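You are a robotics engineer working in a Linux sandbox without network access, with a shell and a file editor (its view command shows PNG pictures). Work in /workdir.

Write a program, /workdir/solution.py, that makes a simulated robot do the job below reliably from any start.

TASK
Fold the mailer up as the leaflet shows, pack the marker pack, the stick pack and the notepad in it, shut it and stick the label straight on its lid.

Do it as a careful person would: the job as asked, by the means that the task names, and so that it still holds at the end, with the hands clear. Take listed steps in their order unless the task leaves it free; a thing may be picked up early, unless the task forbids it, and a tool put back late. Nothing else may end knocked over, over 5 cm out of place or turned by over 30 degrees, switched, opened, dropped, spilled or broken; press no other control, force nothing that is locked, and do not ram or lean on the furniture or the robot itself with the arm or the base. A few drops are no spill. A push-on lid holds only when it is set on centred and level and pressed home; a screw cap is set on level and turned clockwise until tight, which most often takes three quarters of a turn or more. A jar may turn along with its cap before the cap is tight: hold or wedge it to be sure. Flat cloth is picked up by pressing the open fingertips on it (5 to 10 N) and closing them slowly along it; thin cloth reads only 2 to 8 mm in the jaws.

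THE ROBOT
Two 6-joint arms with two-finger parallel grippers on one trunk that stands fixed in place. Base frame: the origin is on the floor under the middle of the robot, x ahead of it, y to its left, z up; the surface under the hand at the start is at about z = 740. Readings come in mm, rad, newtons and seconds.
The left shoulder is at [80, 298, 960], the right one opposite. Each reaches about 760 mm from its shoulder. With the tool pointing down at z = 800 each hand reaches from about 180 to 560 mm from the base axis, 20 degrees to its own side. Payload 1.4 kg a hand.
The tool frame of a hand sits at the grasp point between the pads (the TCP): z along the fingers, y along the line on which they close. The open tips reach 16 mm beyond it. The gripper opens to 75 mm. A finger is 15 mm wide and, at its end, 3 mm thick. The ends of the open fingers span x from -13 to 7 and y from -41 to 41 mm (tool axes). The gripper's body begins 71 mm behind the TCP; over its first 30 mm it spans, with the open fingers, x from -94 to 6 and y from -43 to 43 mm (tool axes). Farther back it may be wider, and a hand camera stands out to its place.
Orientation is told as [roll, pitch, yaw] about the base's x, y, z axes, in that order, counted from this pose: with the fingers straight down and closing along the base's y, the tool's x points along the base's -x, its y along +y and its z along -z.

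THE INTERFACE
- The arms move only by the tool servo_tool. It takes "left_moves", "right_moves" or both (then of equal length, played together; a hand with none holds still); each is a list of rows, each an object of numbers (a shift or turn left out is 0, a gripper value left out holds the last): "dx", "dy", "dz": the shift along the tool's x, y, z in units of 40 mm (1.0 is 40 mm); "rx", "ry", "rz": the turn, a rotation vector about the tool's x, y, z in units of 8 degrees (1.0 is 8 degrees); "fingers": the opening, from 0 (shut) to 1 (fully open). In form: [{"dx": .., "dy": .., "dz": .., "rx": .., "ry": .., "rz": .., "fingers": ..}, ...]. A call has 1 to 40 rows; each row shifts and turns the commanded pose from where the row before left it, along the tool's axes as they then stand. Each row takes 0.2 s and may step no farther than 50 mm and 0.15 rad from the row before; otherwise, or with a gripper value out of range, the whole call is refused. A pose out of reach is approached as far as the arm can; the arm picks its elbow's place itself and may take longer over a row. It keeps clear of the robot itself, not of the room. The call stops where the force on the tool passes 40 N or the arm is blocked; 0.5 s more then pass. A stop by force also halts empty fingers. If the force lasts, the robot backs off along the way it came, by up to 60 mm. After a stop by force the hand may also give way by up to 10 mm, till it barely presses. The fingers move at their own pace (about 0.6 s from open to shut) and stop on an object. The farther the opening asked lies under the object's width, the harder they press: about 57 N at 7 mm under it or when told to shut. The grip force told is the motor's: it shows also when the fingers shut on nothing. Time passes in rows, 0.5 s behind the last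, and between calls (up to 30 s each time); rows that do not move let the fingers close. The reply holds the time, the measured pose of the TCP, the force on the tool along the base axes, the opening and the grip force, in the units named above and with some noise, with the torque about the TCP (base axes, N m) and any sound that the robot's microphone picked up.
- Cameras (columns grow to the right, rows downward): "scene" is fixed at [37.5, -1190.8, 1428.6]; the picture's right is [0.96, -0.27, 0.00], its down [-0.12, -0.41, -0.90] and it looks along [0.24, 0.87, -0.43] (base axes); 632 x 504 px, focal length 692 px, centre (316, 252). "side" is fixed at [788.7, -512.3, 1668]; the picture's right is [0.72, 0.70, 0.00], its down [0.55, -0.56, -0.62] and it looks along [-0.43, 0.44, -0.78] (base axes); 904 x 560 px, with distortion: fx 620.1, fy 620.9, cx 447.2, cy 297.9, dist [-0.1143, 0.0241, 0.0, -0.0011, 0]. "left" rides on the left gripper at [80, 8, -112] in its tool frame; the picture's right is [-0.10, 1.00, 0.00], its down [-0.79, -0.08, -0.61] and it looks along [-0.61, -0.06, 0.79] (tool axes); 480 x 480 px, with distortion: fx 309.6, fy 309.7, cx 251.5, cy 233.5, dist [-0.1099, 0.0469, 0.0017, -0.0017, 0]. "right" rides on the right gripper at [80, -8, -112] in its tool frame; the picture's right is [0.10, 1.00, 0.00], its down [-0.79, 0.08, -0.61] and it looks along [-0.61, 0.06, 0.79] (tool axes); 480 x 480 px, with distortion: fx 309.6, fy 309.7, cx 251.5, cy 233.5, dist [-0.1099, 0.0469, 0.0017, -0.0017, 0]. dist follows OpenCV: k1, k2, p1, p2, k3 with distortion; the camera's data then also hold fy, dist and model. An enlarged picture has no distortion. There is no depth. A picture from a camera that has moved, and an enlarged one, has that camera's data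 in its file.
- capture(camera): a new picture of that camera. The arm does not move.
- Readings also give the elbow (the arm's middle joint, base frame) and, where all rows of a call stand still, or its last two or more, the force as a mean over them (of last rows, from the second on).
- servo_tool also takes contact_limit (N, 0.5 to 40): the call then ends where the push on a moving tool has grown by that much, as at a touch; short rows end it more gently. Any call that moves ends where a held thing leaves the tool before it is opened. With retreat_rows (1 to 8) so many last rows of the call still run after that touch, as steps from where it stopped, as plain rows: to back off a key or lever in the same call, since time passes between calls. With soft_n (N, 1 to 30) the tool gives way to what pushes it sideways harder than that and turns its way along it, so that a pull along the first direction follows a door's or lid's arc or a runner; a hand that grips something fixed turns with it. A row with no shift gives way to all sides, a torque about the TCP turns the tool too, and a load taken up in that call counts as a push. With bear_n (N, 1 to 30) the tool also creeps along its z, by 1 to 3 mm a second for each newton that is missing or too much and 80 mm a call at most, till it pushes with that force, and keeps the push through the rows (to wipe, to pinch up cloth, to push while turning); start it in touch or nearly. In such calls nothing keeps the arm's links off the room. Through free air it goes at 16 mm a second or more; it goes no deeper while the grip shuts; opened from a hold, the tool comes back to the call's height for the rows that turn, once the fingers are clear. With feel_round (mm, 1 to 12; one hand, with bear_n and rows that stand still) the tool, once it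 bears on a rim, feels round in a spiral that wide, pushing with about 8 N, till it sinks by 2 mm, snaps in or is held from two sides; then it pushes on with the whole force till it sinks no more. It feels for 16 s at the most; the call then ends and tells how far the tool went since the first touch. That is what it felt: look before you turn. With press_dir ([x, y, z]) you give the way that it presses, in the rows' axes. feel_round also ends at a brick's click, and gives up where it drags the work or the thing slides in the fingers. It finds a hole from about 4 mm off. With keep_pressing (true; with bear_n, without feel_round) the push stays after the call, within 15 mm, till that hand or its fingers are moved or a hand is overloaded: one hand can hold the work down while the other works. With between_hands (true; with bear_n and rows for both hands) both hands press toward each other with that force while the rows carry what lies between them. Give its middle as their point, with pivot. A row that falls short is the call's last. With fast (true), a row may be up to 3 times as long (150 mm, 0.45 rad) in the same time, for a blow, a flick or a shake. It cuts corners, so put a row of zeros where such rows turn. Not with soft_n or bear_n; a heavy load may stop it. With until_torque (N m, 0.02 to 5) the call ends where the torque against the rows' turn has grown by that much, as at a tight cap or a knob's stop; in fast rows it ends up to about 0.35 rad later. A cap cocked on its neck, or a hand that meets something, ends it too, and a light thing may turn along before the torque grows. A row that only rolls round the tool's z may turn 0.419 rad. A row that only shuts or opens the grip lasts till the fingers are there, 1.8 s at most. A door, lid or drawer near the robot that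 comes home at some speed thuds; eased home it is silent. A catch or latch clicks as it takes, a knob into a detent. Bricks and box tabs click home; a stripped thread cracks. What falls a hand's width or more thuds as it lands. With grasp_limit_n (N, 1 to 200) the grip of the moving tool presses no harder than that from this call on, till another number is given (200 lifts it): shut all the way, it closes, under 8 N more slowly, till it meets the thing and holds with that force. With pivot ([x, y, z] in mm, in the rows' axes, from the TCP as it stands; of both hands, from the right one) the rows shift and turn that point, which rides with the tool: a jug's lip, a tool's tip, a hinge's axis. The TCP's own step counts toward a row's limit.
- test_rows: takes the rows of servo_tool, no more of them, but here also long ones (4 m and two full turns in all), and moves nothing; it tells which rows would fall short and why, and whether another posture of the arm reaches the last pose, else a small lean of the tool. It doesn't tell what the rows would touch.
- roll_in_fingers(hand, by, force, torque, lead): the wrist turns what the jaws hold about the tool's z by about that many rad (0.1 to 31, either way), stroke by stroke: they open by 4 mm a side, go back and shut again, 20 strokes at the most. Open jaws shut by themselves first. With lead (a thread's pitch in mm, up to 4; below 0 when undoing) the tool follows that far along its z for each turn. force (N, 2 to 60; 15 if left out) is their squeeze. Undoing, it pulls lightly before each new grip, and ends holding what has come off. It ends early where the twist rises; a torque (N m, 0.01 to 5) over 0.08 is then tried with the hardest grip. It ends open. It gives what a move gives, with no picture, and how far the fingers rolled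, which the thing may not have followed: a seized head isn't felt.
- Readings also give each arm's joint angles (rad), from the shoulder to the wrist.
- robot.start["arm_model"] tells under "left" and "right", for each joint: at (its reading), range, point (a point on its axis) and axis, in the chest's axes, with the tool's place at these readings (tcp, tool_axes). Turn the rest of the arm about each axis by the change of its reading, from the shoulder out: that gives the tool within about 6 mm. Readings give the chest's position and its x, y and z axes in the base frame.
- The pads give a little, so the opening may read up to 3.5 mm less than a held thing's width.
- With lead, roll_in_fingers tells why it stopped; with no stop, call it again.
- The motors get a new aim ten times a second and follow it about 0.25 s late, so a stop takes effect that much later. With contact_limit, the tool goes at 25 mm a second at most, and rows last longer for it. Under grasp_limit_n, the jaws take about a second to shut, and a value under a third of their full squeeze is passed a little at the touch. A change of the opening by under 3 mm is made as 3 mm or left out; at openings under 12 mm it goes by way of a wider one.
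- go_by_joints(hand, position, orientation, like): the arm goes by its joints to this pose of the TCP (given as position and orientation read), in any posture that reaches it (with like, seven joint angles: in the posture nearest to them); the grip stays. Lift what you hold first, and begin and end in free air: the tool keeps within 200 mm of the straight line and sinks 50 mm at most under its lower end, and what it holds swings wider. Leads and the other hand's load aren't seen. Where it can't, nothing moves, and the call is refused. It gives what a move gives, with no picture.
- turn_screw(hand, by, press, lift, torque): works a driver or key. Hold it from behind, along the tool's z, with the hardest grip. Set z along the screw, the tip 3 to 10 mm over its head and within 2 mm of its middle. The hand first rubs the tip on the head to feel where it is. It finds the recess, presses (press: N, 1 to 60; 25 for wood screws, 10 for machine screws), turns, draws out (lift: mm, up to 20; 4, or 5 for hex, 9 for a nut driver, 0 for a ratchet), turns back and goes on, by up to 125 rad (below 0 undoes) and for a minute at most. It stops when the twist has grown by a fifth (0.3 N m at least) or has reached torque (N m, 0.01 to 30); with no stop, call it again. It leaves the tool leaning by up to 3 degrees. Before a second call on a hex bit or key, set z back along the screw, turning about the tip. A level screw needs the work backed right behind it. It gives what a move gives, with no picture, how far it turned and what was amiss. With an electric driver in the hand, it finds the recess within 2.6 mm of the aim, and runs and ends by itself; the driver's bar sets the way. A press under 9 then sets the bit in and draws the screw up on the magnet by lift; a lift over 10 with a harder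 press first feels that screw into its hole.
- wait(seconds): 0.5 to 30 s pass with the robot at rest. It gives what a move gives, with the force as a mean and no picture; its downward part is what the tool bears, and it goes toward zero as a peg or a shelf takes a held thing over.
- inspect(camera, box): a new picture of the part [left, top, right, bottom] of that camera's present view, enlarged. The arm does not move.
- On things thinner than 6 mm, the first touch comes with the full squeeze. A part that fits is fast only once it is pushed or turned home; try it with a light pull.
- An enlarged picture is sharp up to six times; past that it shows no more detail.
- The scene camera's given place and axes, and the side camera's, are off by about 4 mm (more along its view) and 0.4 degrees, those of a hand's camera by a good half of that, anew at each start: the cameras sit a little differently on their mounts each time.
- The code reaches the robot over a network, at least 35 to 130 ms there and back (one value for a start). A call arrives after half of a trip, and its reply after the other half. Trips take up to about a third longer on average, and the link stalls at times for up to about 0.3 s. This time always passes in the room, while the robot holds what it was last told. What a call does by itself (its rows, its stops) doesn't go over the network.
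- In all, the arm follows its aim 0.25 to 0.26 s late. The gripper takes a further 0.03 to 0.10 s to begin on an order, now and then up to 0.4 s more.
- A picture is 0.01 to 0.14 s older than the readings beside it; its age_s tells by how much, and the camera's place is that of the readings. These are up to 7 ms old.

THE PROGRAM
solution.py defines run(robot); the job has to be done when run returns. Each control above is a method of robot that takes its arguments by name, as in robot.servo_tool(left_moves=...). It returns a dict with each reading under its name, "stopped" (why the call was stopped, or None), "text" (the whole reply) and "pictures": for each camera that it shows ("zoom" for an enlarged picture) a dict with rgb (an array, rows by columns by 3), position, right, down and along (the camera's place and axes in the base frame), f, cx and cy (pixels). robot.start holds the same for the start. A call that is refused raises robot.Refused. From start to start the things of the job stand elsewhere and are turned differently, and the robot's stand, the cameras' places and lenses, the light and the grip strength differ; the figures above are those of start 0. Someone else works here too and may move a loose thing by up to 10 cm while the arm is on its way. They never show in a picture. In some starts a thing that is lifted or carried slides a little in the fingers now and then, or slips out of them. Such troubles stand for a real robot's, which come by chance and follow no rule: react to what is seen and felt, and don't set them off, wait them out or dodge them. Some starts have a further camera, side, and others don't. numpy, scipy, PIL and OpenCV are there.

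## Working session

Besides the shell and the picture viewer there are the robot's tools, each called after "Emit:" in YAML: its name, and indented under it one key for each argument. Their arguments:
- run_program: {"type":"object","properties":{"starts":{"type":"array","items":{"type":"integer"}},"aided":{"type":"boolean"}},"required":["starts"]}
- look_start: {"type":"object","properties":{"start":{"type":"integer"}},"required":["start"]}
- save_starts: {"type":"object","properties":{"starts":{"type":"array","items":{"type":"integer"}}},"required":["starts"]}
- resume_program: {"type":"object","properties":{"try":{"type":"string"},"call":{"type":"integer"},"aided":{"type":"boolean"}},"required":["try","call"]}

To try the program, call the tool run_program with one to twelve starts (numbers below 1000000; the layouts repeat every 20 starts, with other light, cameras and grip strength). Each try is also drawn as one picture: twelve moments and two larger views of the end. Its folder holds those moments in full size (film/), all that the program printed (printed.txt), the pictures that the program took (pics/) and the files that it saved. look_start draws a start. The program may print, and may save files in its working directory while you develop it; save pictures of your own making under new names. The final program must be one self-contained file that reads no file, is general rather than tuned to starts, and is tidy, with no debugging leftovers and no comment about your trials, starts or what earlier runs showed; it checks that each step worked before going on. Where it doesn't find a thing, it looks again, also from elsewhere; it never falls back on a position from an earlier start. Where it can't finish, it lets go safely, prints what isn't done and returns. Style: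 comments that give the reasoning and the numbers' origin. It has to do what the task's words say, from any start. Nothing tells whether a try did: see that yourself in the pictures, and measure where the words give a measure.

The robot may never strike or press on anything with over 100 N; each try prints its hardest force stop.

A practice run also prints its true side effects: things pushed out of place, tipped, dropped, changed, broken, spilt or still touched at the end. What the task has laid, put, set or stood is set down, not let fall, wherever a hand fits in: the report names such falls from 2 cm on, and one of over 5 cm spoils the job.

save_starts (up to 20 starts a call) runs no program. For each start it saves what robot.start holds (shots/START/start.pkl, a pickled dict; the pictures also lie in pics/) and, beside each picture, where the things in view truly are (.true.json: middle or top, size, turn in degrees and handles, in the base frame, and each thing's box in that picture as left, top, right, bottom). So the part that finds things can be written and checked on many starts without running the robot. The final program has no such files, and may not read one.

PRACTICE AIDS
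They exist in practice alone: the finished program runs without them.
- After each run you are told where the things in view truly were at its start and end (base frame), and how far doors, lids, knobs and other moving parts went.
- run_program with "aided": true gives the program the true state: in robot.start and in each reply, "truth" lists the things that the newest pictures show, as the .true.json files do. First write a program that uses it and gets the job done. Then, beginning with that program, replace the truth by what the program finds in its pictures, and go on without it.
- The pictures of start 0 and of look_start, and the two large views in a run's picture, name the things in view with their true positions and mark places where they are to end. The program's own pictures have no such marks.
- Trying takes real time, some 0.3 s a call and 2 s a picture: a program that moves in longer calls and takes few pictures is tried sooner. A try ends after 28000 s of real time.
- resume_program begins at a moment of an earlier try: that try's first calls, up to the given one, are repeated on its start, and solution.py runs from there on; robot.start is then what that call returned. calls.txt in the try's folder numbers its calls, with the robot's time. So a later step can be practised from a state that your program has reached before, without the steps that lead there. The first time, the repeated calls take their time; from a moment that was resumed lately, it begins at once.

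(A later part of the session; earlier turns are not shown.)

```bash
cd /workdir && cat src/b_motion.py src/c_room.py src/dev.py
```

```text
class Aim:
    """A place for one hand: the tool has the axes `rot`, its fingers are `gap` mm apart, and the
    end of one finger (`finger` = -1 or 1 along the tool's y; 0 is midway between the two) is at
    `at`. The hand pushes with the force `push`, at a point that lies `lever` from that end.
    `box` is the mailer as it will then stand, where the hand has changed it on the way."""

    def __init__(self, at, rot, gap=0.0, finger=0, push=(0, 0, 0), lever=(0, 0, 0), box=None):
        self.at, self.rot, self.gap, self.finger, self.box = np.array(at, float), rot, gap, finger, box
        self.push, self.lever = np.array(push, float), np.array(lever, float)

    def but(self, by=(0, 0, 0), **changes):
        new = Aim(**(vars(self) | changes))
        new.at = new.at + by
        return new

    @property
    def tcp(self):
        return self.at - self.rot @ vec(0, self.finger * max(self.gap, 0) / 2, 16)

    def seen_from(self, finger):
        return self.but(self.rot[:, 1] * (finger - self.finger) * max(self.gap, 0) / 2, finger=finger)

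    def toward(self, goal, share):
        own = self.seen_from(goal.finger)
        mix = lambda a, b: a + share * (b - a)
        rot = own.rot @ turn(share * turn_vector(own.rot.T @ goal.rot))
        return Aim(mix(own.at, goal.at), rot, mix(own.gap, goal.gap), goal.finger, mix(own.push, goal.push),
                   mix(own.lever, goal.lever))


class Arm:
    """One arm: what it was last told, what it reads, and how its readings are off."""

    def __init__(self, start, side):
        self.side, self.chain = side, Chain(start, side)
        self.error, self.true = np.zeros(12), self.chain
        self.load = np.zeros((0, 4))        # spheres of what the jaws carry, in the tool's frame
        self.read(start)
        self.rest()

    def read(self, reply):
        get = lambda name: reply[f'{self.side}_{name}']
        self.reading = vec(*get('position')), Rotation.from_euler('xyz', get('orientation')).as_matrix() @ DOWN
        self.q = self.chain.solve(*self.reading, vec(*get('joint angles'))[MOVING])[0]
        self.force, self.gap = vec(*get('force')), get('opening')

    def rest(self, gap=None):
        """At the start, and after a stop, the command lies where the tool is."""
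        self.told, self.aim = self.reading, self.aim_at(self.q, self.gap if gap is None else gap)
        self.wanted, self.drag, self.unsure = self.q, np.zeros(6), False

    def fall_short(self):
        """Where the robot ends a call short of its aims, the command is left at a pose that can only
        be guessed from the readings."""
        self.wanted, self.aim, self.unsure = self.q, self.aim_at(self.q, self.aim.gap).but(push=self.aim.push, lever=self.aim.lever), True
        self.told = self.command(self.aim)

    def correct(self):
        """Takes up the errors found so far."""
        self.true = self.chain.off_by(self.error)
        self.aim = self.aim_at(self.wanted, self.aim.gap).but(push=self.aim.push, lever=self.aim.lever)

    def aim_at(self, q, gap):
        position, rot = self.true.pose(q)
        return Aim(position + 16 * rot[:, 2], rot, gap)

    def here(self, finger=0):
        return self.aim_at(self.q, self.gap).seen_from(finger)

    def joints_for(self, aim, near=None):
        """Joint angles for an aim and their miss: near the given ones if that reaches it, else
        from a half-bent arm that points at the aim."""
        found = [] if near is None else [self.true.solve(aim.tcp, aim.rot, near)]
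        if not found or found[0][1] > 1:
            way = aim.at - self.true.points[0]
            q = np.r_[np.arctan2(way[1], way[0]) * self.true.axes[0, 2], np.radians([35, 100, 45, 90, 0])]
            found.append(self.true.solve(aim.tcp, aim.rot, q))
        return min(found, key=lambda result: round(result[1] / 3))

    def bulks(self, aims):
        """For each aim what the arm fills, as (true spheres, spheres as read and as told); None
        where the aim is out of reach."""
        q, (low, high) = None, self.chain.limits.T
        for aim in aims:
            q, miss = self.joints_for(aim, q)
            asked = q + self.true.give(q, aim.at + aim.lever, aim.push)
            within = miss < 1 and (asked > low + 0.04).all() and (asked < high - 0.04).all() and self.chain.handy(q)
            yield self.bulk(q, aim.gap, *[asked][:int(aim.push.any())]) if within else None

    def bulk(self, q, gap, *asked):
        return (self.true.spheres(q, gap, self.load),
                np.vstack([self.chain.spheres(own, gap, self.load[:0]) for own in (q, *asked)]))

    def sweep(self, aims=()):
        """All that the arm fills at these aims, or else where it now is."""
        bulks = [bulk for bulk in self.bulks(aims) if bulk] or [self.bulk(self.q, self.gap)]
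        return tuple(np.vstack(part) for part in zip(*bulks))

    def reaches(self, aims):
        return all(self.bulks(aims))

    def between(self, start, goal):
        """Aims up to a goal, at most 30 mm apart. The tool turns as it does when the joints turn
        evenly, so it never passes the end of the wrist's range."""
        q0, q1 = self.joints_for(start)[0], self.joints_for(goal)[0]
        count = int(max(np.abs(q1 - q0).max() / 0.13, np.linalg.norm(goal.tcp - start.tcp) / 30)) + 1
        aims = []
        for share in np.arange(1, count) / count:
            rot = self.true.pose(q0 + share * (q1 - q0))[1]
            aims.append(Aim(start.tcp + share * (goal.tcp - start.tcp) + 16 * rot[:, 2], rot,
                            start.gap + share * (goal.gap - start.gap)))
        return aims + [goal]

    def command(self, aim):
        """The pose to ask for. It lies beyond the aim by what the soft joints give under the push
        and by what friction holds each one back in the way that it is turning."""
        q, _ = self.joints_for(aim, self.wanted)
        self.drag, self.wanted = np.clip(self.drag + 2 * (q - self.wanted), -FRICTION, FRICTION), q
        asked = q + self.drag + self.true.give(q, aim.at + aim.lever, aim.push)
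        return self.chain.pose(np.clip(asked, *self.chain.limits.T))


def _rows_needed(a, b, step, degrees):
    return max(1, int(np.ceil(max(np.linalg.norm(b[0] - a[0]) / step,
                                  np.degrees(np.linalg.norm(turn_vector(a[1].T @ b[1]))) / degrees) - 1e-6)))


class Rig:
    """The robot, moved by aims in the true base frame."""

    def __init__(self, robot):
        self.robot = robot
        self.arms = {side: Arm(robot.start, side) for side in OTHER}
        self.reply, self.clicks = robot.start, 0

    def take(self, reply):
        self.reply = reply
        self.clicks += reply['text'].count('click')
        for arm in self.arms.values():
            arm.read(reply)
        return reply

    def move(self, paths, step=40, degrees=7.5, carrying=False, **options):
        """Leads each hand through its list of aims; lists for both hands are played together.
        step and degrees are the most that an aim advances in a row of 0.2 s."""
        paths = {side: [path] if isinstance(path, Aim) else list(path) for side, path in paths.items()}
        arms = {side: self.arms[side] for side in paths}
        rows, heading_for = {side: [] for side in paths}, []
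        for index in range(max(map(len, paths.values()))):
            goals = {side: path[min(index, len(path) - 1)] for side, path in paths.items()}
            count = max(_rows_needed((arms[side].aim.tcp, arms[side].aim.rot), (goal.tcp, goal.rot), step, degrees)
                        for side, goal in goals.items())
            for share in np.arange(1, count + 1) / count:
                ends = {}
                for side, arm in arms.items():
                    aim = arm.aim.toward(goals[side], share)
                    ends[side] = arm.command(aim), aim.gap
                # A change of push moves the command as well: keep that within a row's limits.
                parts = max(_rows_needed(arms[side].told, pose, max(min(45, 1.3 * step), 10), 8.2)
                            for side, (pose, _) in ends.items())
                for side, (pose, gap) in ends.items():
                    rows[side] += self._rows(arms[side].told, pose, parts, gap)
                    arms[side].told = pose
                heading_for += [index] * parts
            for side, arm in arms.items():
                arm.aim = goals[side]
        for first in range(0, len(next(iter(rows.values()))), 40):
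            self.take(self.robot.servo_tool(**{f'{side}_moves': own[first:first + 40]
                                               for side, own in rows.items()}, **options))
            stop = self.reply['stopped']
            if stop:
                row = re.search(r'row (\d+)', self.reply['text'])
                self.after_stop(paths)
                if carrying or 'left the tool' not in stop or not row:
                    return False
                # Card that glides out of the jaws is no mishap.
                index = heading_for[first + int(row[1]) - 1]
                return self.move({side: path[min(index, len(path) - 1):] for side, path in paths.items()},
                                 step, degrees, **options)
            if 'out of reach' in self.reply['text']:
                self.wait(0.5)
                for arm in arms.values():
                    arm.fall_short()
                return False
        return True

    def after_stop(self, moved):
        """A stop sets the commands of both hands to where they are: an idle one bears down again."""
        idle = {side: arm.aim for side, arm in self.arms.items() if side not in moved and arm.aim.push.any()}
        for arm in self.arms.values():
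            arm.rest(arm.aim.gap)
        if idle:
            self.move(idle, step=15)

    def pin(self, side):
        """Gives a hand in free air an absolute command, the pose that it is at."""
        arm = self.arms[side]
        (position, rot), joints = arm.reading, self.reply[f'{side}_joint angles']
        try:
            self.take(self.robot.go_by_joints(hand=side, position=position.tolist(), like=list(joints),
                                              orientation=Rotation.from_matrix(rot @ DOWN).as_euler('xyz').tolist()))
        except self.robot.Refused:
            return
        arm.rest(arm.aim.gap)
        arm.told = position, rot

    @staticmethod
    def _rows(start, end, count, gap):
        spin = turn_vector(start[1].T @ end[1]) / count
        rows = []
        for i in range(count):
            shift = (start[1] @ turn(spin * i)).T @ (end[0] - start[0]) / count
            values = [*shift / 40, *np.degrees(spin) / 8, np.clip(gap / 75, 0, 1)]
            rows.append(dict(zip(('dx', 'dy', 'dz', 'rx', 'ry', 'rz', 'fingers'), map(float, values))))
        return rows

    def go(self, side, *aims, **options):
        return self.move({side: aims}, **options)

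    def wait(self, seconds):
        if self.take(self.robot.wait(seconds=seconds))['stopped']:
            self.after_stop(())

    def touch(self, side, aim, depth=14, force=6):
        """Lowers the fingers in 2 mm steps from the aim till they bear on something. Returns the
        aim at that height, or None. The force reading holds up to 5 N of joint friction."""
        arm = self.arms[side]
        for down in range(0, depth + 1, 2):
            self.go(side, aim.but(-down * Z), step=15)
            if arm.force[2] > force:
                return aim.but(at=vec(*aim.at[:2], arm.here(aim.finger).at[2] + 0.08 * arm.force[2]))
        return None


# ------------------------------------------------------- finding room to move

CHEST = (130, 370, 870, 930)      # the plate that carries the arms: front, half width, bottom, top; the robot keeps 30 mm off it
SHOULDER = 232                    # how far it keeps the middle of a gripper's body from the foot of that arm
CELL = 5.0                        # mm a cell of the map of the table
MAP = np.stack(np.meshgrid(np.arange(0, 1000, CELL), np.arange(-800, 800, CELL), TABLE, indexing='ij'), -1)[:, :, 0]


def tool_axes(closing, pointing):
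    z = unit(pointing)
    y = unit(closing - z * (closing @ z))
    return np.column_stack([np.cross(y, z), y, z])


def leaning(toward, degrees):
    """A direction that points down and leans by so many degrees toward a level one."""
    return sin(degrees) * toward - cos(degrees) * Z


def on_map(values, points):
    cells = np.rint((points[..., :2] - MAP[0, 0, :2]) / CELL).astype(int)
    return values[np.clip(cells[..., 0], 0, len(values) - 1), np.clip(cells[..., 1], 0, values.shape[1] - 1)]


class Room:
    """What stands on the table, and ways for an arm between it."""

    def __init__(self, rig):
        self.rig = rig
        self.box = None
        self.things = {}        # name -> Block
        self.clutter = np.full(MAP.shape[:2], 1000.0)     # how far each cell is from anything else
        self.holding = {}       # side -> the aim at which that hand holds the mailer
        self.tabs = {-1: 0, 1: 0}       # how many have clicked home on each side

    @contextlib.contextmanager
    def without(self, *names):
        """For planning: these things do not count as in the way."""
        things, self.things = self.things, {name: thing for name, thing in self.things.items() if name not in names}
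        try:
            yield
        finally:
            self.things = things

    def gap(self, spheres, boxes):
        """The least distance of an arm from the table, the things and the mailer in each of these
        states. Clutter counts as 300 mm high."""
        gaps, low = [(spheres[:, 2] - spheres[:, 3]).min() - TABLE], spheres[spheres[:, 2] < TABLE + 330]
        if len(low):
            gaps += [min(panel_gaps(low, box).values()) for box in boxes if box]
            gaps += [thing.gap(low) for thing in self.things.values()]
            gaps.append((on_map(self.clutter, low) - low[:, 3]).min() + 10)
        return min(gaps)

    def gaps(self, side, aims, boxes, other, touching):
        """The arm's least gap at each of these aims, the last mm of the fingers aside; -inf out of reach."""
        for aim, bulk in zip(aims, self.rig.arms[side].bulks(aims)):
            if bulk is None:
                yield -np.inf
                continue
            spheres, (x, y, z, r) = bulk[0], np.vstack(bulk).T
            chest = np.linalg.norm(np.maximum(0, [x - CHEST[0], abs(y) - CHEST[1], CHEST[2] - z, z - CHEST[3]]), axis=0) - r
            body = aim.tcp + aim.rot @ vec(-44, 0, -100)
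            shoulder = np.linalg.norm(body - (*self.rig.arms[side].true.points[0, :2], min(body[2], 900)))
            if touching:
                spheres = spheres[(spheres[:, :3] - aim.at) @ aim.rot[:, 2] < -touching]
            yield min(3 * (chest.min() - 30), shoulder - SHOULDER, self.gap(spheres, [aim.box] if aim.box and touching else boxes),
                      np.inf if other is None else arms_gap(bulk, other))

    def clearance(self, side, aims, boxes=(), other=None, touching=45, floor=-np.inf):
        """The least of those gaps. The count ends early once it is under the floor."""
        least = np.inf
        for gap in self.gaps(side, aims, boxes, other, touching):
            least = min(least, gap)
            if least <= floor:
                break
        return least

    def best(self, side, plans, boxes=(), other=None, enough=np.inf, **options):
        """Of several lists of aims for one job, the first with enough room or else the one with the most."""
        best = plans[0], -np.inf
        for plan in plans:
            room = self.clearance(side, plan, boxes, other, floor=best[1], **options)
            if room > best[1]:
                best = plan, room
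            if room >= enough:
                break
        return best

    def park(self, side, gap=None):
        """A place out to the hand's own side, above all that stands on the table."""
        return Aim((290, 330 if side == 'left' else -330, TABLE + 190), DOWN, self.rig.arms[side].aim.gap if gap is None else gap)

    def make_way(self, side, aims, margin):
        """Parks the other hand, unless it holds the mailer, if it is near these aims."""
        other = OTHER[side]
        if (other not in self.holding and np.linalg.norm(self.rig.arms[other].aim.at - self.park(other).at) > 10
                and arms_gap(self.rig.arms[side].sweep(aims), self.rig.arms[other].sweep()) < margin):
            self.travel(other, self.park(other), apart=0)

    def way(self, side, goal, margin):
        """Aims through free air to a goal: straight, over the top or by way of the hand's own side,
        whichever comes first with that margin; else the best of these and some chance detours."""
        arm, chance = self.rig.arms[side], np.random.default_rng(0)
        start, park = arm.aim.but(push=0 * Z), self.park(side, goal.gap)
        up = lambda aim, height: aim.but(max(0, TABLE + height - aim.at[2]) * Z)
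        front = lambda aim: aim.but(-60 * X + 30 * Z)
        near = lambda aim: aim.but(chance.normal(0, 45, 3) - chance.uniform(0, 90) * aim.rot[:, 2])
        ways = [[], [up(start, 90), up(goal, 90)], [up(start, 150), up(goal, 150)], [front(start), front(goal)],
                [park], [up(start, 130), park, up(goal, 130)], [front(start), park, front(goal)],
                [up(start, 270), up(goal, 270)], [park, up(goal, 270)], [up(start, 270), park]]
        ways += [[near(start), *[near(park)] * (i % 2), near(goal)] for i in range(40)]
        others, best = self.rig.arms[OTHER[side]].sweep(), (np.inf, None)
        ends = [(aim.at, max(gap, -60) - 2) for aim in (start, goal) for gap in self.gaps(side, [aim], [self.box], others, 0)]
        for way in ways:
            if best[1] is None or arm.reaches(way):
                path, lack = [aim for a, b in zip([start] + way, way + [goal]) for aim in arm.between(a, b)], 0
                for aim, gap in zip(path, self.gaps(side, path, [self.box], others, 0)):
                    # Where an end is tight, the margin is due only as the hand gets away from there.
                    due = min(margin, *[own + max(0, np.linalg.norm(aim.at - at) - 30) / 4 for at, own in ends])
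                    lack += np.clip(due - gap, 0, 100) ** 2
                    if lack >= best[0]:
                        break
                else:
                    best = lack, path
                if lack == 0:
                    break
        return best[1]

    def travel(self, side, goal, margin=14, apart=20, **options):
        """Takes a hand to a goal; if it is held up, once more with a wider margin. The other hand
        makes way if it is not this far apart."""
        arm = self.rig.arms[side]
        arm.correct()
        for more in (0, 20):
            if apart:
                self.make_way(side, arm.between(arm.aim, goal), apart + 2 * more)
            if arm.unsure or np.linalg.norm(arm.told[0] - arm.reading[0]) > 25:
                self.rig.pin(side)
            if self.rig.move({side: self.way(side, goal, margin + more)}, **options):
                return True
        return False
import pickle, os, sys, time, io, traceback
np.set_printoptions(precision=1, suppress=True, linewidth=200)
LOG = open('log.txt', 'w') if not globals().get('OFFLINE') else sys.stdout
def log(*a): print(*a, file=LOG); LOG.flush()
def I(v): return '(' + ','.join(str(int(round(x))) for x in v) + ')'
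TRUE = {'front wall': 'front', 'back wall': 'back', 'lid': 'lid', 'tuck flap': 'flap'}
for w, m in (('left', '-'), ('right', '+')):
    TRUE.update({f'{w} front ear': 'front ear' + m, f'{w} back ear': 'back ear' + m, f'{w} outer wall': 'outer' + m,
                 f'{w} wall top': 'top' + m, f'{w} inner wall': 'inner' + m, f'{w} lid wing': 'wing' + m})
class Spy:
    """wraps the robot: counts calls, follows the truth"""
    def __init__(s, robot):
        s.robot = robot; s.n = 0; s.start = robot.start; s.box = Mailer(0, 0, 0); s.Refused = robot.Refused; s.tilt = 0; s.things = {}
        s.note(robot.start)
    def note(s, r):
        for t in r.get('truth') or []:
            n = t['name']; s.things[n] = t
            if n == 'mailer': s.box.x, s.box.y, s.box.yaw, s.tilt = *t['centre'][:2], t['yaw'], t['tilt']
            elif 'now' in t: s.box.folds[TRUE.get(n[7:], n[7:])] = t['now']
    def state(s, b=None):
        b = b or s.box
        return f"[{b.x:.0f},{b.y:.0f},{b.yaw:.0f}{' t%d' % s.tilt if s.tilt and b is s.box else ''}] " + ' '.join(f"{k.replace(' ear', 'E')}={v:.0f}" for k, v in b.folds.items() if abs(v) > 1 and (abs(v - 90) > 4 or k in ('lid', 'flap', 'wing+', 'wing-') or b.folds['inner+'] + b.folds['inner-'] < 120))
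    def __getattr__(s, name):
        if name.startswith('__'): raise AttributeError(name)
        def call(**kw):
            r = getattr(s.robot, name)(**kw); s.n += 1; s.note(r); return r
        return call
class DevRig(Rig):
    verbose = False; prev = {}
    def changes(s):
        b = s.robot.box; now = {'at': (round(b.x), round(b.y), round(b.yaw), s.robot.tilt), **{k: round(v) for k, v in b.folds.items()}}
        t = s.robot.things.get('label')
        if t: now['L'] = I((*t['centre'], t['yaw'], t['tilt'], *t['foot_top_z']))
        out = ' '.join(f"{k.replace(' ear', 'E')}={v}".replace(', ', ',') for k, v in now.items() if s.prev.get(k, 0) != v); s.prev = now
        return out
    def move(s, paths, *a_, **kw):
        last = {side: ([path] if isinstance(path, Aim) else path)[-1] for side, path in paths.items()}
        miss = max(s.arms[side].joints_for(a)[1] for side, a in last.items())
        ok = super().move(paths, *a_, **kw); b = s.room.box or s.robot.box; r = s.reply
        if s.verbose or not ok or miss > 1 or 'leant' in r['text']:
            g = arms_gap(*[a.sweep() for a in s.arms.values()]); here = {side: s.arms[side].here(a.finger).at for side, a in last.items()}
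            txt = ' '.join(f"{side[0]}{I(b.local(here[side]))} e{I((here[side] - a.at) @ b.axes)} F{I(s.arms[side].force @ b.axes)} o{s.arms[side].gap:.0f}" for side, a in last.items())
            log(f"  {'.' if ok and miss <= 1 and 'leant' not in r['text'] and g > -8 else ''}#{s.robot.n} {sys._getframe(1).f_code.co_name if sys._getframe(1).f_code.co_name != 'go' else sys._getframe(2).f_code.co_name}", txt, f'HANDS{g:.0f}' if g < 0 else '', f'IK{miss:.0f}' if miss > 1 else '', s.words()[:90], '>', s.changes())
        return ok
    def take(s, r):
        if r.get('stopped'): log(f'  #{s.robot.n} STOP:', str(r['stopped'])[:100])
        for l in r['text'].split('\n'):
            if 'out of reach' in l: log(f'  #{s.robot.n} SHORT', l.replace('out of reach, approached as far as the arm can', '')[:130], '<'.join(f.name for f in traceback.extract_stack()[-7:-2][::-1] if f.name not in ('move', 'go')), {k[0]: I(np.degrees(a.chain.solve(*a.chain.pose(vec(*r[k + '_joint angles'])[MOVING]), vec(*r[k + '_joint angles'])[MOVING])[0])) for k, a in s.arms.items()})
        return super().take(r)
    def touch(s, side, aim, *a, **kw):
        v, s.verbose = s.verbose, False; out = super().touch(side, aim, *a, **kw); s.verbose = v
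        log(f'  .#{s.robot.n} touch', side, None if out is None else round(out.at[2] - TABLE, 1))
        return out
    def words(s): return ' | '.join(l[:110] for l in s.reply['text'].split('\n') if not l.startswith(('left_', 'right_', 'chest', 'clock', 'left joints', 'right joints', 'stops so far', 'stopped')))
REC = []
class DevEyes(Eyes):
    tag = ''
    def take(s, name, *a, **k):
        v = super().take(name, *a, **k); spy = s.rig.robot
        v.name, v.tag, v.n, v.truth, v.things, v.tilt = name, s.tag, spy.n, spy.box.but({}), dict(spy.things), spy.tilt; REC.append(v)
        return v
    def locate(s, boxes, loose, views):
        spy = s.rig.robot; t = spy.box.but({}); t0 = time.process_time()
        b, share = locate(boxes, loose, views)
        LOOKS.append(dict(tag=s.tag, n=spy.n, box=boxes[0], boxes=boxes, expected={k: boxes[0].folds[k] for k in loose}, views=views, truth=t, tilt=spy.tilt, got=b))
        e = t.local(b.at(0, 0)); bad = [k for k in PANELS if abs(b.folds[k] - t.folds[k]) > 4 and k not in loose]
        log(f" #{spy.n} look{len(views)} [{t.x:.0f},{t.y:.0f},{t.yaw:.0f}{' t%d' % spy.tilt if spy.tilt else ''}] e{I(e[:2])}{wrap(b.yaw - t.yaw):+.1f} sh{share:.2f} " + ' '.join(f"{k.replace(' ear', 'E')}={t.folds[k]:.0f}{b.folds[k] - t.folds[k]:+.0f}" for k in [*loose, *bad]))
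        return b, share
    def track(s, *a):
        try: super().track(*a)
        finally: slim()
    def see_in_tray(s, view, name, lift):
        t = s.rig.robot.things.get(name); b = s.rig.robot.box; view.tag = 'tray ' + name; view.box = s.room.box; f = super().see_in_tray(view, name, lift)
        log(f" #{s.rig.robot.n} {name} in tray", t and f"true {I(b.local(vec(*t['centre'])))} turn {wrap(2 * (t['yaw'] - b.yaw)) / 2:.0f} tilt {t['tilt']}", 'seen', f and f"{I(s.room.box.local(f.at(0, 0))[:2])} {f.yaw - s.room.box.yaw:.0f}")
        return f
    def seek_pack(s, name, *a, **k):
        f = super().seek_pack(name, *a, **k); t = s.rig.robot.things.get(name)
        if not f: log(f' #{s.rig.robot.n} {name} NOT FOUND')
        elif t: log(f" #{s.rig.robot.n} {name} seen {I((f.x, f.y, f.yaw))} err {I((f.x - t['centre'][0], f.y - t['centre'][1], wrap(2 * (f.yaw - t['yaw'])) / 2))} z{t['centre'][2] - 740:.0f} t{t['tilt']}")
        return f
LOOKS = []
def slim():
    for v in REC:
        if isinstance(v.rgb, np.ndarray):
            vars(v).pop('layers', None); v.maps = {}; v.rgb, v.hidden = Png(v.rgb), Png(v.hidden)
def finish(rig, room, eyes):
    Worker(rig, room, eyes).stand_clear()
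    for n in eyes.fixed: eyes.take(n, room.box.at(0, 0, 60), 170)
    spy = rig.robot; t = spy.things['label']; log('LABEL', I(spy.box.local(vec(*t['centre']))), 'turn', wrap(t['yaw'] - spy.box.yaw), 'tilt', t['tilt'], t['foot_top_z'], spy.state())
STEPS = 'survey lay front fe- fe+ be- be+ sf- sf+ walls marker stick notepad w- w+ shut label smooth check end'.split()
def after(name, last=None): return STEPS[STEPS.index(name) + 1:last and STEPS.index(last) + 1]
def drive(robot, steps, source=None):
    t0 = time.time(); spy = Spy(robot)
    if source:
        rig, room, eyes, old = fetch(source, robot); rig.robot = spy; vars(spy).update(n=old.n, box=old.box, things=old.things); spy.note(robot.start)
        if not hasattr(room, 'tabs'): room.tabs = {s: 2 * (room.box.folds[named('top', s)] > 70) for s in HAND}
    else:
        rig = DevRig(spy); room = rig.room = Room(rig); eyes = DevEyes(rig, room)
    rig.verbose = True; globals()['print'] = lambda *a, _p=__builtins__['print'] if isinstance(__builtins__, dict) else __builtins__.print, **k: _p(*a, **k) if k else log('!!', *a)
    fns = dict(zip(STEPS, [*job(rig, room, eyes).values(), lambda: finish(rig, room, eyes)])); worker = Worker(rig, room, eyes)
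    try:
        for name in steps:
            eyes.tag = name if isinstance(name, str) else 'x'
            if not see_through(fns[name] if isinstance(name, str) else lambda: name(rig, room, eyes), worker): log('UNFINISHED', name); break
            log(f'== {eyes.tag} done, call {spy.n}, {time.time() - t0:.0f}s real, cpu {time.process_time():.0f}, clock {rig.reply["clock"]:.0f}')
            slim(); store('cp_' + eyes.tag, (rig, room, eyes, spy), robot)
    except Exception:
        log('CRASH', traceback.format_exc()[-900:])
    finally:
        store('looks', LOOKS, robot); store('rec', [v for v in REC if v.tag != 'survey' and not any(v in l['views'] for l in LOOKS)], robot)
View.__getstate__ = lambda s: {**{k: v for k, v in vars(s).items() if k not in ('layers', 'card_map')}, 'maps': {}}
class Png:
    def __init__(s, a): s.data = cv2.imencode('.png', a)[1].tobytes()
    def __reduce__(s): return Decode, (s.data,)
class Saver(pickle.Pickler):
    def persistent_id(s, o):
        if isinstance(o, type) and globals().get(o.__name__) is o: return o.__name__
        if o is s.robot or o is getattr(s.robot, 'Refused', s): return '@robot' if o is s.robot else '@refused'
    def reducer_override(s, o):
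        if isinstance(o, np.ndarray) and o.dtype == np.uint8 and o.size > 1e5: return Decode, (Png(o).data,)
        return NotImplemented
class Decode:
    def __new__(cls, data): return cv2.imdecode(np.frombuffer(data, np.uint8), -1)
class Loader(pickle.Unpickler):
    def persistent_load(s, n): return s.robot if n == '@robot' else getattr(s.robot, 'Refused', None) if n == '@refused' else globals()[n]
def store(name, obj, robot):
    with open(name + '.pkl', 'wb') as f: p = Saver(f); p.robot = robot; p.dump(obj)
def fetch(path, robot=NotImplemented):
    u = Loader(open('/workdir/runs/' + path + '.pkl', 'rb')); u.robot = robot; return u.load()
```

```bash
cd /workdir && cat src/d_find.py
```

```text
# ------------------------------------------------------------ finding things

# How far things may be off. Joints, foot and cameras are as the robot's description gives them and
# as pictures of the blank bear out; PLAY is what changes from one posture to the next.
ARM_SPREAD = np.r_[np.radians([0.5, 0.7, 0.5, 3, 2, 2.5]), 2.5, 2.5, 2, np.radians([0.6, 0.5, 0.4])]
PLAY = np.radians([0.12, 0.12, 0.1, 0.25, 0.25, 0.25])
HAND_CAMERA_SPREAD = np.r_[2, 2, 2.5, np.radians([0.15, 0.15, 0.15])]
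FIXED_CAMERA_SPREAD = np.r_[3, 3, 5, np.radians([0.3, 0.3, 0.3])]
FIXED_PLAY = FIXED_CAMERA_SPREAD / 6
SURE = 0.62     # a right fit meets 3/4 of the mailer's outline and more, a wrong one less than half


TABLE_COLOUR = vec(0.76, 1, 0.8)
PACKS = {'marker pack': (140, 40, 20), 'stick pack': (90, 42, 21), 'notepad': (76, 50, 18)}
LABEL, FEEDER = (60, 85, 0), (120, 118, 75)
FEEDER_BEHIND = 40.5        # the feeder's middle from the label's, along the label's y


def evidence(views, kind, points):
    """The mean vote of the views that show each of these points."""
    votes = np.array([view.votes(kind, points) for view in views])
    return votes.sum(0) / np.maximum(abs(votes).sum(0), 1)


def snug(thing, kind, views, **steps):
    """Moves a thing, at first by these steps, till it covers the most of its colour in the views."""
    steps = steps or dict(x=6, y=6, yaw=4)
    moved = lambda change: thing.moved(dict(zip(steps, change)))
    return moved(climb(lambda change: sum(view.overlap(kind, hulls) for hulls in [moved(change).hulls()] for view in views),
                       np.zeros(len(steps)), list(steps.values()), 4))


def find_block(views, kind, size, lift=0.0, within=True):
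    """The block of this size and colour on the map, or None."""
    scores = ndimage.grey_closing(evidence(views, kind, MAP + (lift + size[2] / 2) * Z), 4)     # over print and stripes
    agreement, cell, yaw = search(np.where(within, scores, np.minimum(scores, 0)), CELL, [Block(0, 0, 0, size).outline], 22, range(0, 180, 6))
    return snug(Block(*MAP[cell][:2], yaw, size, lift), kind, views) if agreement > 0.45 else None


def stamp(outlines, yaw, cell, half):
    """Convex outlines, turned and filled on a square grid that has its middle at their origin."""
    image = np.zeros((2 * half + 1, 2 * half + 1), np.uint8)
    for outline in outlines:
        corners = np.array(outline) @ turn(Z, yaw)[:2, :2].T / cell + half
        cv2.fillConvexPoly(image, np.int32(16 * corners[:, ::-1]), 1, shift=4)
    return image


def search(scores, cell, outlines, ring, yaws):
    """Where and how turned a shape best covers the high scores, with low ones in a ring around it:
    (agreement from -1 to 1, cell, yaw)."""
    half, best = int((np.linalg.norm(np.vstack(outlines), axis=1).max() + ring) / cell) + 1, (-np.inf,)
    for yaw in yaws:
        inside = stamp(outlines, yaw, cell, half)
        around = (ndimage.distance_transform_edt(1 - inside) * cell <= ring) & (inside == 0)
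        pattern = np.float32(inside / inside.sum() - around / around.sum()) / 2
        agreement = cv2.filter2D(scores, -1, pattern, borderType=cv2.BORDER_CONSTANT)
        if agreement.max() > best[0]:
            best = agreement.max(), np.unravel_index(agreement.argmax(), scores.shape), yaw
    return best


def find_in_tray(box, view, name, lift):
    """The pack that lies in the tray with its foot at this height, or None. The card tints the light in
    there, so a pack is told by how much bluer it is than the card: the black one by 0.1, the others by 0.24."""
    size, cell = PACKS[name], 2.5
    grid = np.stack(np.meshgrid(np.arange(-95, 96, cell), np.arange(-62, 63, cell), lift + size[2], indexing='ij'), -1)[:, :, 0]
    (red, green, blue, light), free = view.colours(box.at(0, 0) + grid @ box.axes.T)
    blue = (blue - green) / (red + green + blue + 30)
    blue -= np.percentile(blue, 25)
    pack = {'marker pack': blue > 0.05, 'stick pack': blue > 0.16, 'notepad': (blue > 0.16) & (light > 0.75) & (red > 1.5 * green)}[name]
    scores = ndimage.grey_closing(free * (np.float32(2) * pack - 1), 6)
    agreement, at, yaw = search(scores, cell, [Block(0, 0, 0, size).outline], 12, range(-90, 90, 5))
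    return Block(*box.at(*grid[at])[:2], box.yaw + yaw, size, lift) if agreement > 0.35 else None


def cover(box, views):
    """The area in square mm on which the mailer agrees with the views, less that on which it doesn't."""
    hulls, middle = box.hulls(), box.at(0, 0)
    return sum(view.overlap('card', hulls) * (2 * np.linalg.norm(middle - view.pose()[0]) / view.lens[0]) ** 2 for view in views)


def scan(box, name, views, edges):
    """Tries one crease at all angles; one that carries other panels stops at square. A strip of 6 mm that is
    covered counts as much as an edge that is met, and edges are met by chance half of the time. What was
    expected decides a tie."""
    carries = any(parent == name for parent, *_ in PANELS.values())
    angles = np.arange(-35, 92 if carries else 140, 5 if not edges else 1 if carries else 2.5)
    boxes = [box.but({name: angle}) for angle in angles]
    worth = np.array([cover(own, views) / 6 for own in boxes]) - abs(angles - box.folds[name]) / 3
    for i in np.flatnonzero(edges & (worth > worth.max() - 200)):
        solid = Solid(boxes[i])
        worth[i] += 5 * sum(((abs(view.match(solid, 2, True)[3]) < 2) - 0.6).sum() for view in views)
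    return boxes[worth.argmax()]


def locate(boxes, loose, views):
    """The mailer as the views show it, from the best of these guesses: first by the area that it covers,
    then by its edges. Gives it with the share of its outline that the views bear out."""
    def slid(box):
        moved = lambda change: box.moved(dict(zip(POSE, change)))
        return moved(climb(lambda change: cover(moved(change), views), np.zeros(3), (8, 8, 3), 1))

    def scanned(box):
        box = slid(box)
        for name in wide:
            box = scan(box, name, views, False)
        return slid(box)

    def fitted(box, reaches, inner):
        spreads = dict(x=10, y=10, yaw=4) | {name: 1.5 for name, angle in box.folds.items() if angle % 90} | dict.fromkeys(loose, 1.5 if inner else 10)
        return fit(box, spreads, views, [(view.play, PLAY if view.camera.arm else FIXED_PLAY) for view in views], reaches, inner)[0]

    wide = [name for name in loose if not name.startswith('top')]       # the top strip is too narrow to scan
    for view in views:
        view.play[:] = 0
    box = fitted(max(map(scanned, boxes), key=lambda box: cover(box, views) + 600 * (box.folds == boxes[0].folds)), (12, 8, 5, 4), False)
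    for name in wide:
        box = scan(box, name, views, True)
    box = fitted(box, (3, 3, 3), True)
    hits = np.concatenate([abs(view.match(Solid(box), 3)[3]) < 2 for view in views])
    return box, hits.sum() / (len(hits) + 10)


def guesses(box, views):
    """The best few of many places within 130 mm of a mailer's last one."""
    moves = itertools.product(range(-120, 121, 40), range(-120, 121, 40), range(-60, 61, 15))
    return sorted((box.moved(dict(zip(POSE, move))) for move in moves), key=lambda own: -cover(own, views))[:4]


class Eyes:
    def __init__(self, rig, room):
        self.rig, self.room = rig, room
        self.cameras = {name: Camera(picture, rig.arms.get(name)) for name, picture in rig.robot.start['pictures'].items()}
        self.fixed = [name for name in self.cameras if name not in OTHER]

    def view(self, name, picture, q=None):
        """Of its own arm a hand's camera shows only the jaws and what they carry."""
        spheres = []
        for side, arm in self.rig.arms.items():
            jaws = np.vstack([arm.load, gripper_spheres(round(arm.gap))])
            spheres.append(placed(jaws, *arm.true.pose(q)) if side == name else arm.true.spheres(arm.q, arm.gap, arm.load))
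        return View(self.cameras[name], picture, q, np.vstack(spheres))

    def take(self, name, target=None, radius=0):
        """A new picture; that of a fixed camera is enlarged to show so many mm around a target."""
        camera, robot = self.cameras[name], self.rig.robot
        if camera.arm:
            picture = robot.capture(camera=name)['pictures'][name]
            position, axes = camera_pose(picture)
            rot = axes @ camera.seat[1].T
            return self.view(name, picture, camera.arm.chain.solve(position - rot @ camera.seat[0], rot, camera.arm.q)[0])
        if target is not None:
            size = vec(*camera.first['rgb'].shape[1::-1])
            half = radius * camera.first['f'] / np.linalg.norm(target - camera.seat[0]) * size / size[0]
            middle = self.view(name, camera.first).project(target)
            box = np.r_[np.maximum(middle - half, 0), np.minimum(middle + half, size)].astype(int)
            if (box[2:] - box[:2]).min() > 40:
                return self.view(name, robot.inspect(camera=name, box=box.tolist())['pictures']['zoom'])
        return self.view(name, robot.capture(camera=name)['pictures'][name])

    def take_from(self, side, aim):
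        self.room.travel(side, aim.but(gap=self.rig.arms[side].aim.gap), margin=25)
        self.rig.wait(1)        # an arm still moves when its call returns, and a picture is older than its readings
        return self.take(side)

    def aloft(self, side, x, y, heading, slope):
        """The aim from which a hand sees a place on its side of the table from as far as it can."""
        sign = 1 if side == 'left' else -1
        aims = [[view_aim(vec(x, sign * y, TABLE), sign * heading, slope, distance)] for distance in range(540, 280, -20)]
        return self.room.best(side, aims, [self.room.box], enough=25, touching=0)[0][0]

    def find_blank(self):
        """Looks over the table with all cameras, in the middle and then farther to the sides."""
        views = []
        for y, heading in ((60, -25), (330, 0)):
            for side in OTHER:
                self.room.travel(side, self.aloft(side, 430, y, heading, 52))
            views += [self.take(name) for name in self.cameras]
            agreement, cell, yaw = search(evidence(views, 'card', MAP), CELL, BLANK, 40, range(0, 360, 4))
            if agreement > 0.5:
                return Mailer(*MAP[cell][:2], wrap(yaw))
        raise Unfinished('the mailer is not in sight')

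    def lock(self, view, reaches):
        """Moves a view onto the blank's outline and tells if that worked."""
        box, camera = self.room.box, view.camera
        view.play[:] = 0
        fit(box, {}, [view], [(view.play, 10 * PLAY) if camera.arm else (camera.error, 3 * FIXED_CAMERA_SPREAD)], reaches)
        hits = abs(view.match(Solid(box), 4)[3]) < 2
        return hits.sum() > max(60, 0.7 * len(hits))

    def calibration_aims(self, side, count):
        """Aims that show most of the blank, in postures that lie far apart."""
        arm, box, chance, found = self.rig.arms[side], self.room.box, np.random.default_rng(0), []
        outline = np.array([box.at(*corner) for corner in np.vstack(BLANK)])
        for _ in range(500):
            aim = view_aim(box.at(*chance.uniform((-80, 0), (80, 130))), *chance.uniform((-130, 35, 290, -35), (130, 88, 430, 35)))
            if len(found) < 60 and aim.at[0] < 480 and self.room.clearance(side, [aim], [box], touching=0) > 50:
                q = arm.joints_for(aim)[0]
                view = self.view(side, self.cameras[side].first, q)
                if view.free(view.project(outline[None])).mean() > 0.6:
                    found.append((q, aim))
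        chosen = found[:1]
        while len(chosen) < min(count, len(found)):
            chosen.append(max(found, key=lambda own: min(np.linalg.norm(own[0] - q) for q, _ in chosen)))
        return [aim for _, aim in sorted(chosen, key=lambda own: own[0][5])]

    def calibrate(self):
        """The flat blank is a known shape on a known plane: pictures of it from many postures tell
        how far the arms and the cameras are off. Tells whether the pictures agree."""
        room, views = self.room, []
        for side in OTHER:
            room.travel(side, room.park(side))
        views += [self.take(name, room.box.at(0, 80), 380) for name in self.fixed]
        for side in OTHER:
            views += [self.take_from(side, aim) for aim in self.calibration_aims(side, 11)]
            room.travel(side, room.park(side))
        return self.adjust(views)

    def balance(self, views):
        """Takes each camera's colour cast from the table around the blank."""
        for camera in self.cameras.values():
            samples = [np.zeros((4, 0))]
            for view in views:
                if view.camera is camera:
                    rgb, free = view.colours(MAP[60:140:2, 60:260:2])
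                    samples.append(rgb[:, free & looks_like('table', rgb)])
                    del view.layers
            red, green, blue, _ = np.hstack(samples)
            if len(red) > 200:
                camera.gains *= TABLE_COLOUR / np.median([red / green, green / green, blue / green], axis=1)

    def adjust(self, views):
        arms, room = self.rig.arms.values(), self.room
        self.balance(views)
        hulls = room.box.hulls()
        for arm in arms:        # most of an arm's error lies in its wrist
            def overlap(offsets):
                arm.error[3:6] = offsets
                return sum(view.overlap('card', hulls) for view in views if view.camera.arm is arm)
            arm.error[3:6] = climb(overlap, arm.error[3:6].copy(), np.radians([4, 4, 4]), 2)
        for reaches in ((30, 20, 12, 12, 8, 5, 4), (12, 8, 5, 4)):
            locked = [view for view in views if self.lock(view, reaches)]
            moving = [view for view in locked if view.camera.arm]
            errors = [(arm.error, ARM_SPREAD) for arm in arms] + [(view.play, PLAY) for view in moving]
            errors += [(own.error, HAND_CAMERA_SPREAD if own.arm else FIXED_CAMERA_SPREAD) for own in self.cameras.values()]
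            room.box, _ = fit(room.box, dict(x=30, y=30, yaw=5), locked, errors, (12, 8, 5, 3, 3))
            for arm in arms:
                arm.correct()
        return len(moving) > 0.7 * len(views) and np.mean([(view.play / PLAY) ** 2 for view in moving]) < 2

    def raster(self, swing=0):
        """Steep views of the whole table: at a slant its top and the packs' turn white with glare."""
        views = []
        for side in OTHER:
            for x, y, heading, slope in ((320, 500, 25, 66), (560, 520, 15, 54), (560, 260, 0, 56), (320, 240, -10, 68), (600, 40, -25, 50)):
                views.append(self.take_from(side, self.aloft(side, x, y, heading + swing, slope)))
            self.room.travel(side, self.room.park(side))
        return views

    def find_label(self, views, within=True):
        """The label and, on the side where the picture is dark, the feeder that it juts out from."""
        label = find_block(views, 'label', LABEL, FEEDER[2], within)
        if label:
            ways = [label, label.moved({'yaw': 180})]
            feeders = [Block(*own.at(0, FEEDER_BEHIND)[:2], own.yaw, FEEDER) for own in ways]
            best = np.argmax([sum(view.overlap('feeder', feeder.hulls()) for view in views) for feeder in feeders])
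            self.label = ways[best]
            self.room.things['feeder'] = Block(*self.label.at(0, 28.5)[:2], self.label.yaw, (120, 142, 77))
        return label

    def map_table(self, views):
        """The table's near edge shows as a row of the map in which, in one view or another, no cell
        is green. Clutter is whatever no view shows as table and is too big to be a line or a stain."""
        room = self.room
        votes = np.array([np.maximum(view.votes('table', MAP), view.votes('card', MAP)) for view in views])
        for thing in room.things.values():
            votes[:, thing.flat_gap(MAP) < thing.size[2] + 8] = 0
        middle = (abs(MAP[0, :, 1]) < 450)
        bare = (votes.min(0) < 0)[:, middle].sum(1) / np.maximum((evidence(views, 'card', MAP) < 0)[:, middle].sum(1), 1)
        room.edge = max([x for x, share in zip(MAP[:, 0, 0], bare) if share > 0.7 and x < room.box.x], default=150) + CELL
        clutter = (votes.max(0) < 1) & (votes.min(0) < 0) & (MAP[..., 0] > room.edge + 100)
        room.clutter = CELL * ndimage.distance_transform_edt(~ndimage.binary_opening(clutter, np.ones((8, 8))))
        green = (votes.max(0) > 0) | np.any([thing.flat_gap(MAP) < 30 for thing in room.things.values()], 0)
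        room.green = CELL * ndimage.distance_transform_edt(ndimage.binary_closing(green, np.ones((5, 5))) & (MAP[..., 0] > room.edge))

    def on_table(self):
        return (MAP[..., 0] > self.room.edge) & (self.room.things['feeder'].flat_gap(MAP) > 5)

    def survey(self):
        room = self.room
        for _ in range(3):
            room.box = self.find_blank()
            if self.calibrate():
                break
        else:
            raise Unfinished('the pictures of the blank do not agree')
        views = []
        for _ in range(2):
            views += self.raster(40 * bool(views))
            if self.find_label(views):
                self.map_table(views)
                room.things |= {name: found for name, size in PACKS.items() if (found := find_block(views, name, size, within=self.on_table()))}
                if len(room.things) > len(PACKS):
                    return self.map_table(views)
        raise Unfinished('not in sight: ' + ', '.join(name for name in ('feeder', *PACKS) if name not in room.things))

    def find_pack(self, name, side, from_here=False):
        found = self.seek_pack(name, side, from_here)
        if not found:
            raise Unfinished(f'the {name} is out of sight')
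        return found

    def seek_pack(self, name, side, from_here=False):
        """Looks on the table for a pack: from where the hand is, then from above its last place, then everywhere."""
        room, sign = self.room, 1 if side == 'left' else -1
        thing, tray = room.things[name], Block(room.box.x, room.box.y, room.box.yaw, (207, 129, 66))
        table = (room.green > 0) & (tray.flat_gap(MAP) > (5 if min(room.tabs.values()) else -1))

        def here():
            self.rig.wait(1)
            return [self.take(side)]

        def above():
            return [self.take_from(side, self.aloft(side, thing.x, sign * thing.y, 0, np.interp(thing.x, (400, 700), (72, 52))))]

        for look, far in [(here, 120)] * from_here + [(above, 220), (self.raster, 2000)]:
            found = find_block(look(), name, PACKS[name], within=table & (np.linalg.norm(MAP - thing.at(0, 0), axis=-1) < far))
            if found:
                room.things[name] = found
                return found
        return None

    def in_tray(self, name, lift):
        """The pack as it lies in the tray at this height, or None."""
        box = self.room.box
        aims = [[view_aim(box.at(0, 0, 20), box.yaw + 90, slope, far)] for slope in (80, 74, 68) for far in (330, 300)]
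        self.room.travel('right', self.room.park('right'))
        view = self.take_from('left', self.room.best('left', aims, [box], enough=15, touching=0)[0][0])
        return self.see_in_tray(view, name, lift)

    def see_in_tray(self, view, name, lift):
        return find_in_tray(self.room.box, view, name, lift)

    def telling_aim(self, side, box, loose, known):
        """The aim from which a hand's camera adds the most to what is known of the loose values (a
        normal matrix), and what will then be known."""
        arm, hulls, sign = self.rig.arms[side], dict(zip(PANELS, box.hulls())), 1 if side == 'left' else -1
        target = np.vstack([hulls[name] for name in ['base', *loose] if name in hulls]).mean(0)
        solid, nudged = Solid(box), [Solid(box.moved({name: 0.01 * spread})) for name, spread in loose.items()]
        other, best = self.rig.arms[OTHER[side]].sweep(), (np.inf, None, known)
        for heading, slope in itertools.product((-95, -60, -25, 15), (30, 48, 70)):
            aim = view_aim(target, sign * heading, slope, 350)
            if self.room.clearance(side, [aim], [box], other, 0) > 20:
                view = self.view(side, self.cameras[side].first, arm.joints_for(aim)[0])
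                index, local, way, clear = solid.edges(view.pose()[0])
                points = solid.place(index, local)
                rates = np.array([((own.place(index, local) - points) * way).sum(1) / 0.01 for own in nudged])
                normal = known + rates * view.free(view.project(points[None]))[0] * np.where(clear, 0.05, 0.015) @ rates.T
                best = min(best, (np.trace(np.linalg.inv(normal)), aim, normal), key=lambda own: own[0])
        return best[1:]

    def views_of_box(self, loose):
        box, views = self.room.box, []
        spreads = dict(x=15, y=15, yaw=6) | dict.fromkeys(loose, 20)
        known = np.eye(len(spreads))
        for side in OTHER:
            if side not in self.room.holding:
                aim, known = self.telling_aim(side, box, spreads, known)
                if aim:
                    views.append(self.take_from(side, aim))
        return views + [self.take(name, box.at(0, 60, 30), 330) for name in self.fixed]

    def track(self, expected):
        """Measures the mailer's place and these folds. Where the pictures do not bear that out, all is
        in doubt: someone may have moved it, or a fold may have sprung."""
        room, loose = self.room, list(expected)
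        boxes = [room.box.but(expected)] + [room.box] * (len(loose) > 1)
        for _ in range(4):
            room.box = boxes[0]
            views = self.views_of_box(loose)
            box, share = self.locate(boxes, loose, views)
            if share < SURE:
                box, share = max((box, share), self.locate(guesses(box, views), loose, views), key=lambda own: own[1])
            moved, room.box = np.hypot(box.x - room.box.x, box.y - room.box.y), box
            if share >= SURE and moved < 60:
                return
            boxes, loose = [box], loose if share >= SURE else [name for name, angle in box.folds.items() if angle % 90 or name in loose]
        raise Unfinished('the mailer is not where or how it should be')

    def locate(self, boxes, loose, views):
        return locate(boxes, loose, views)
```

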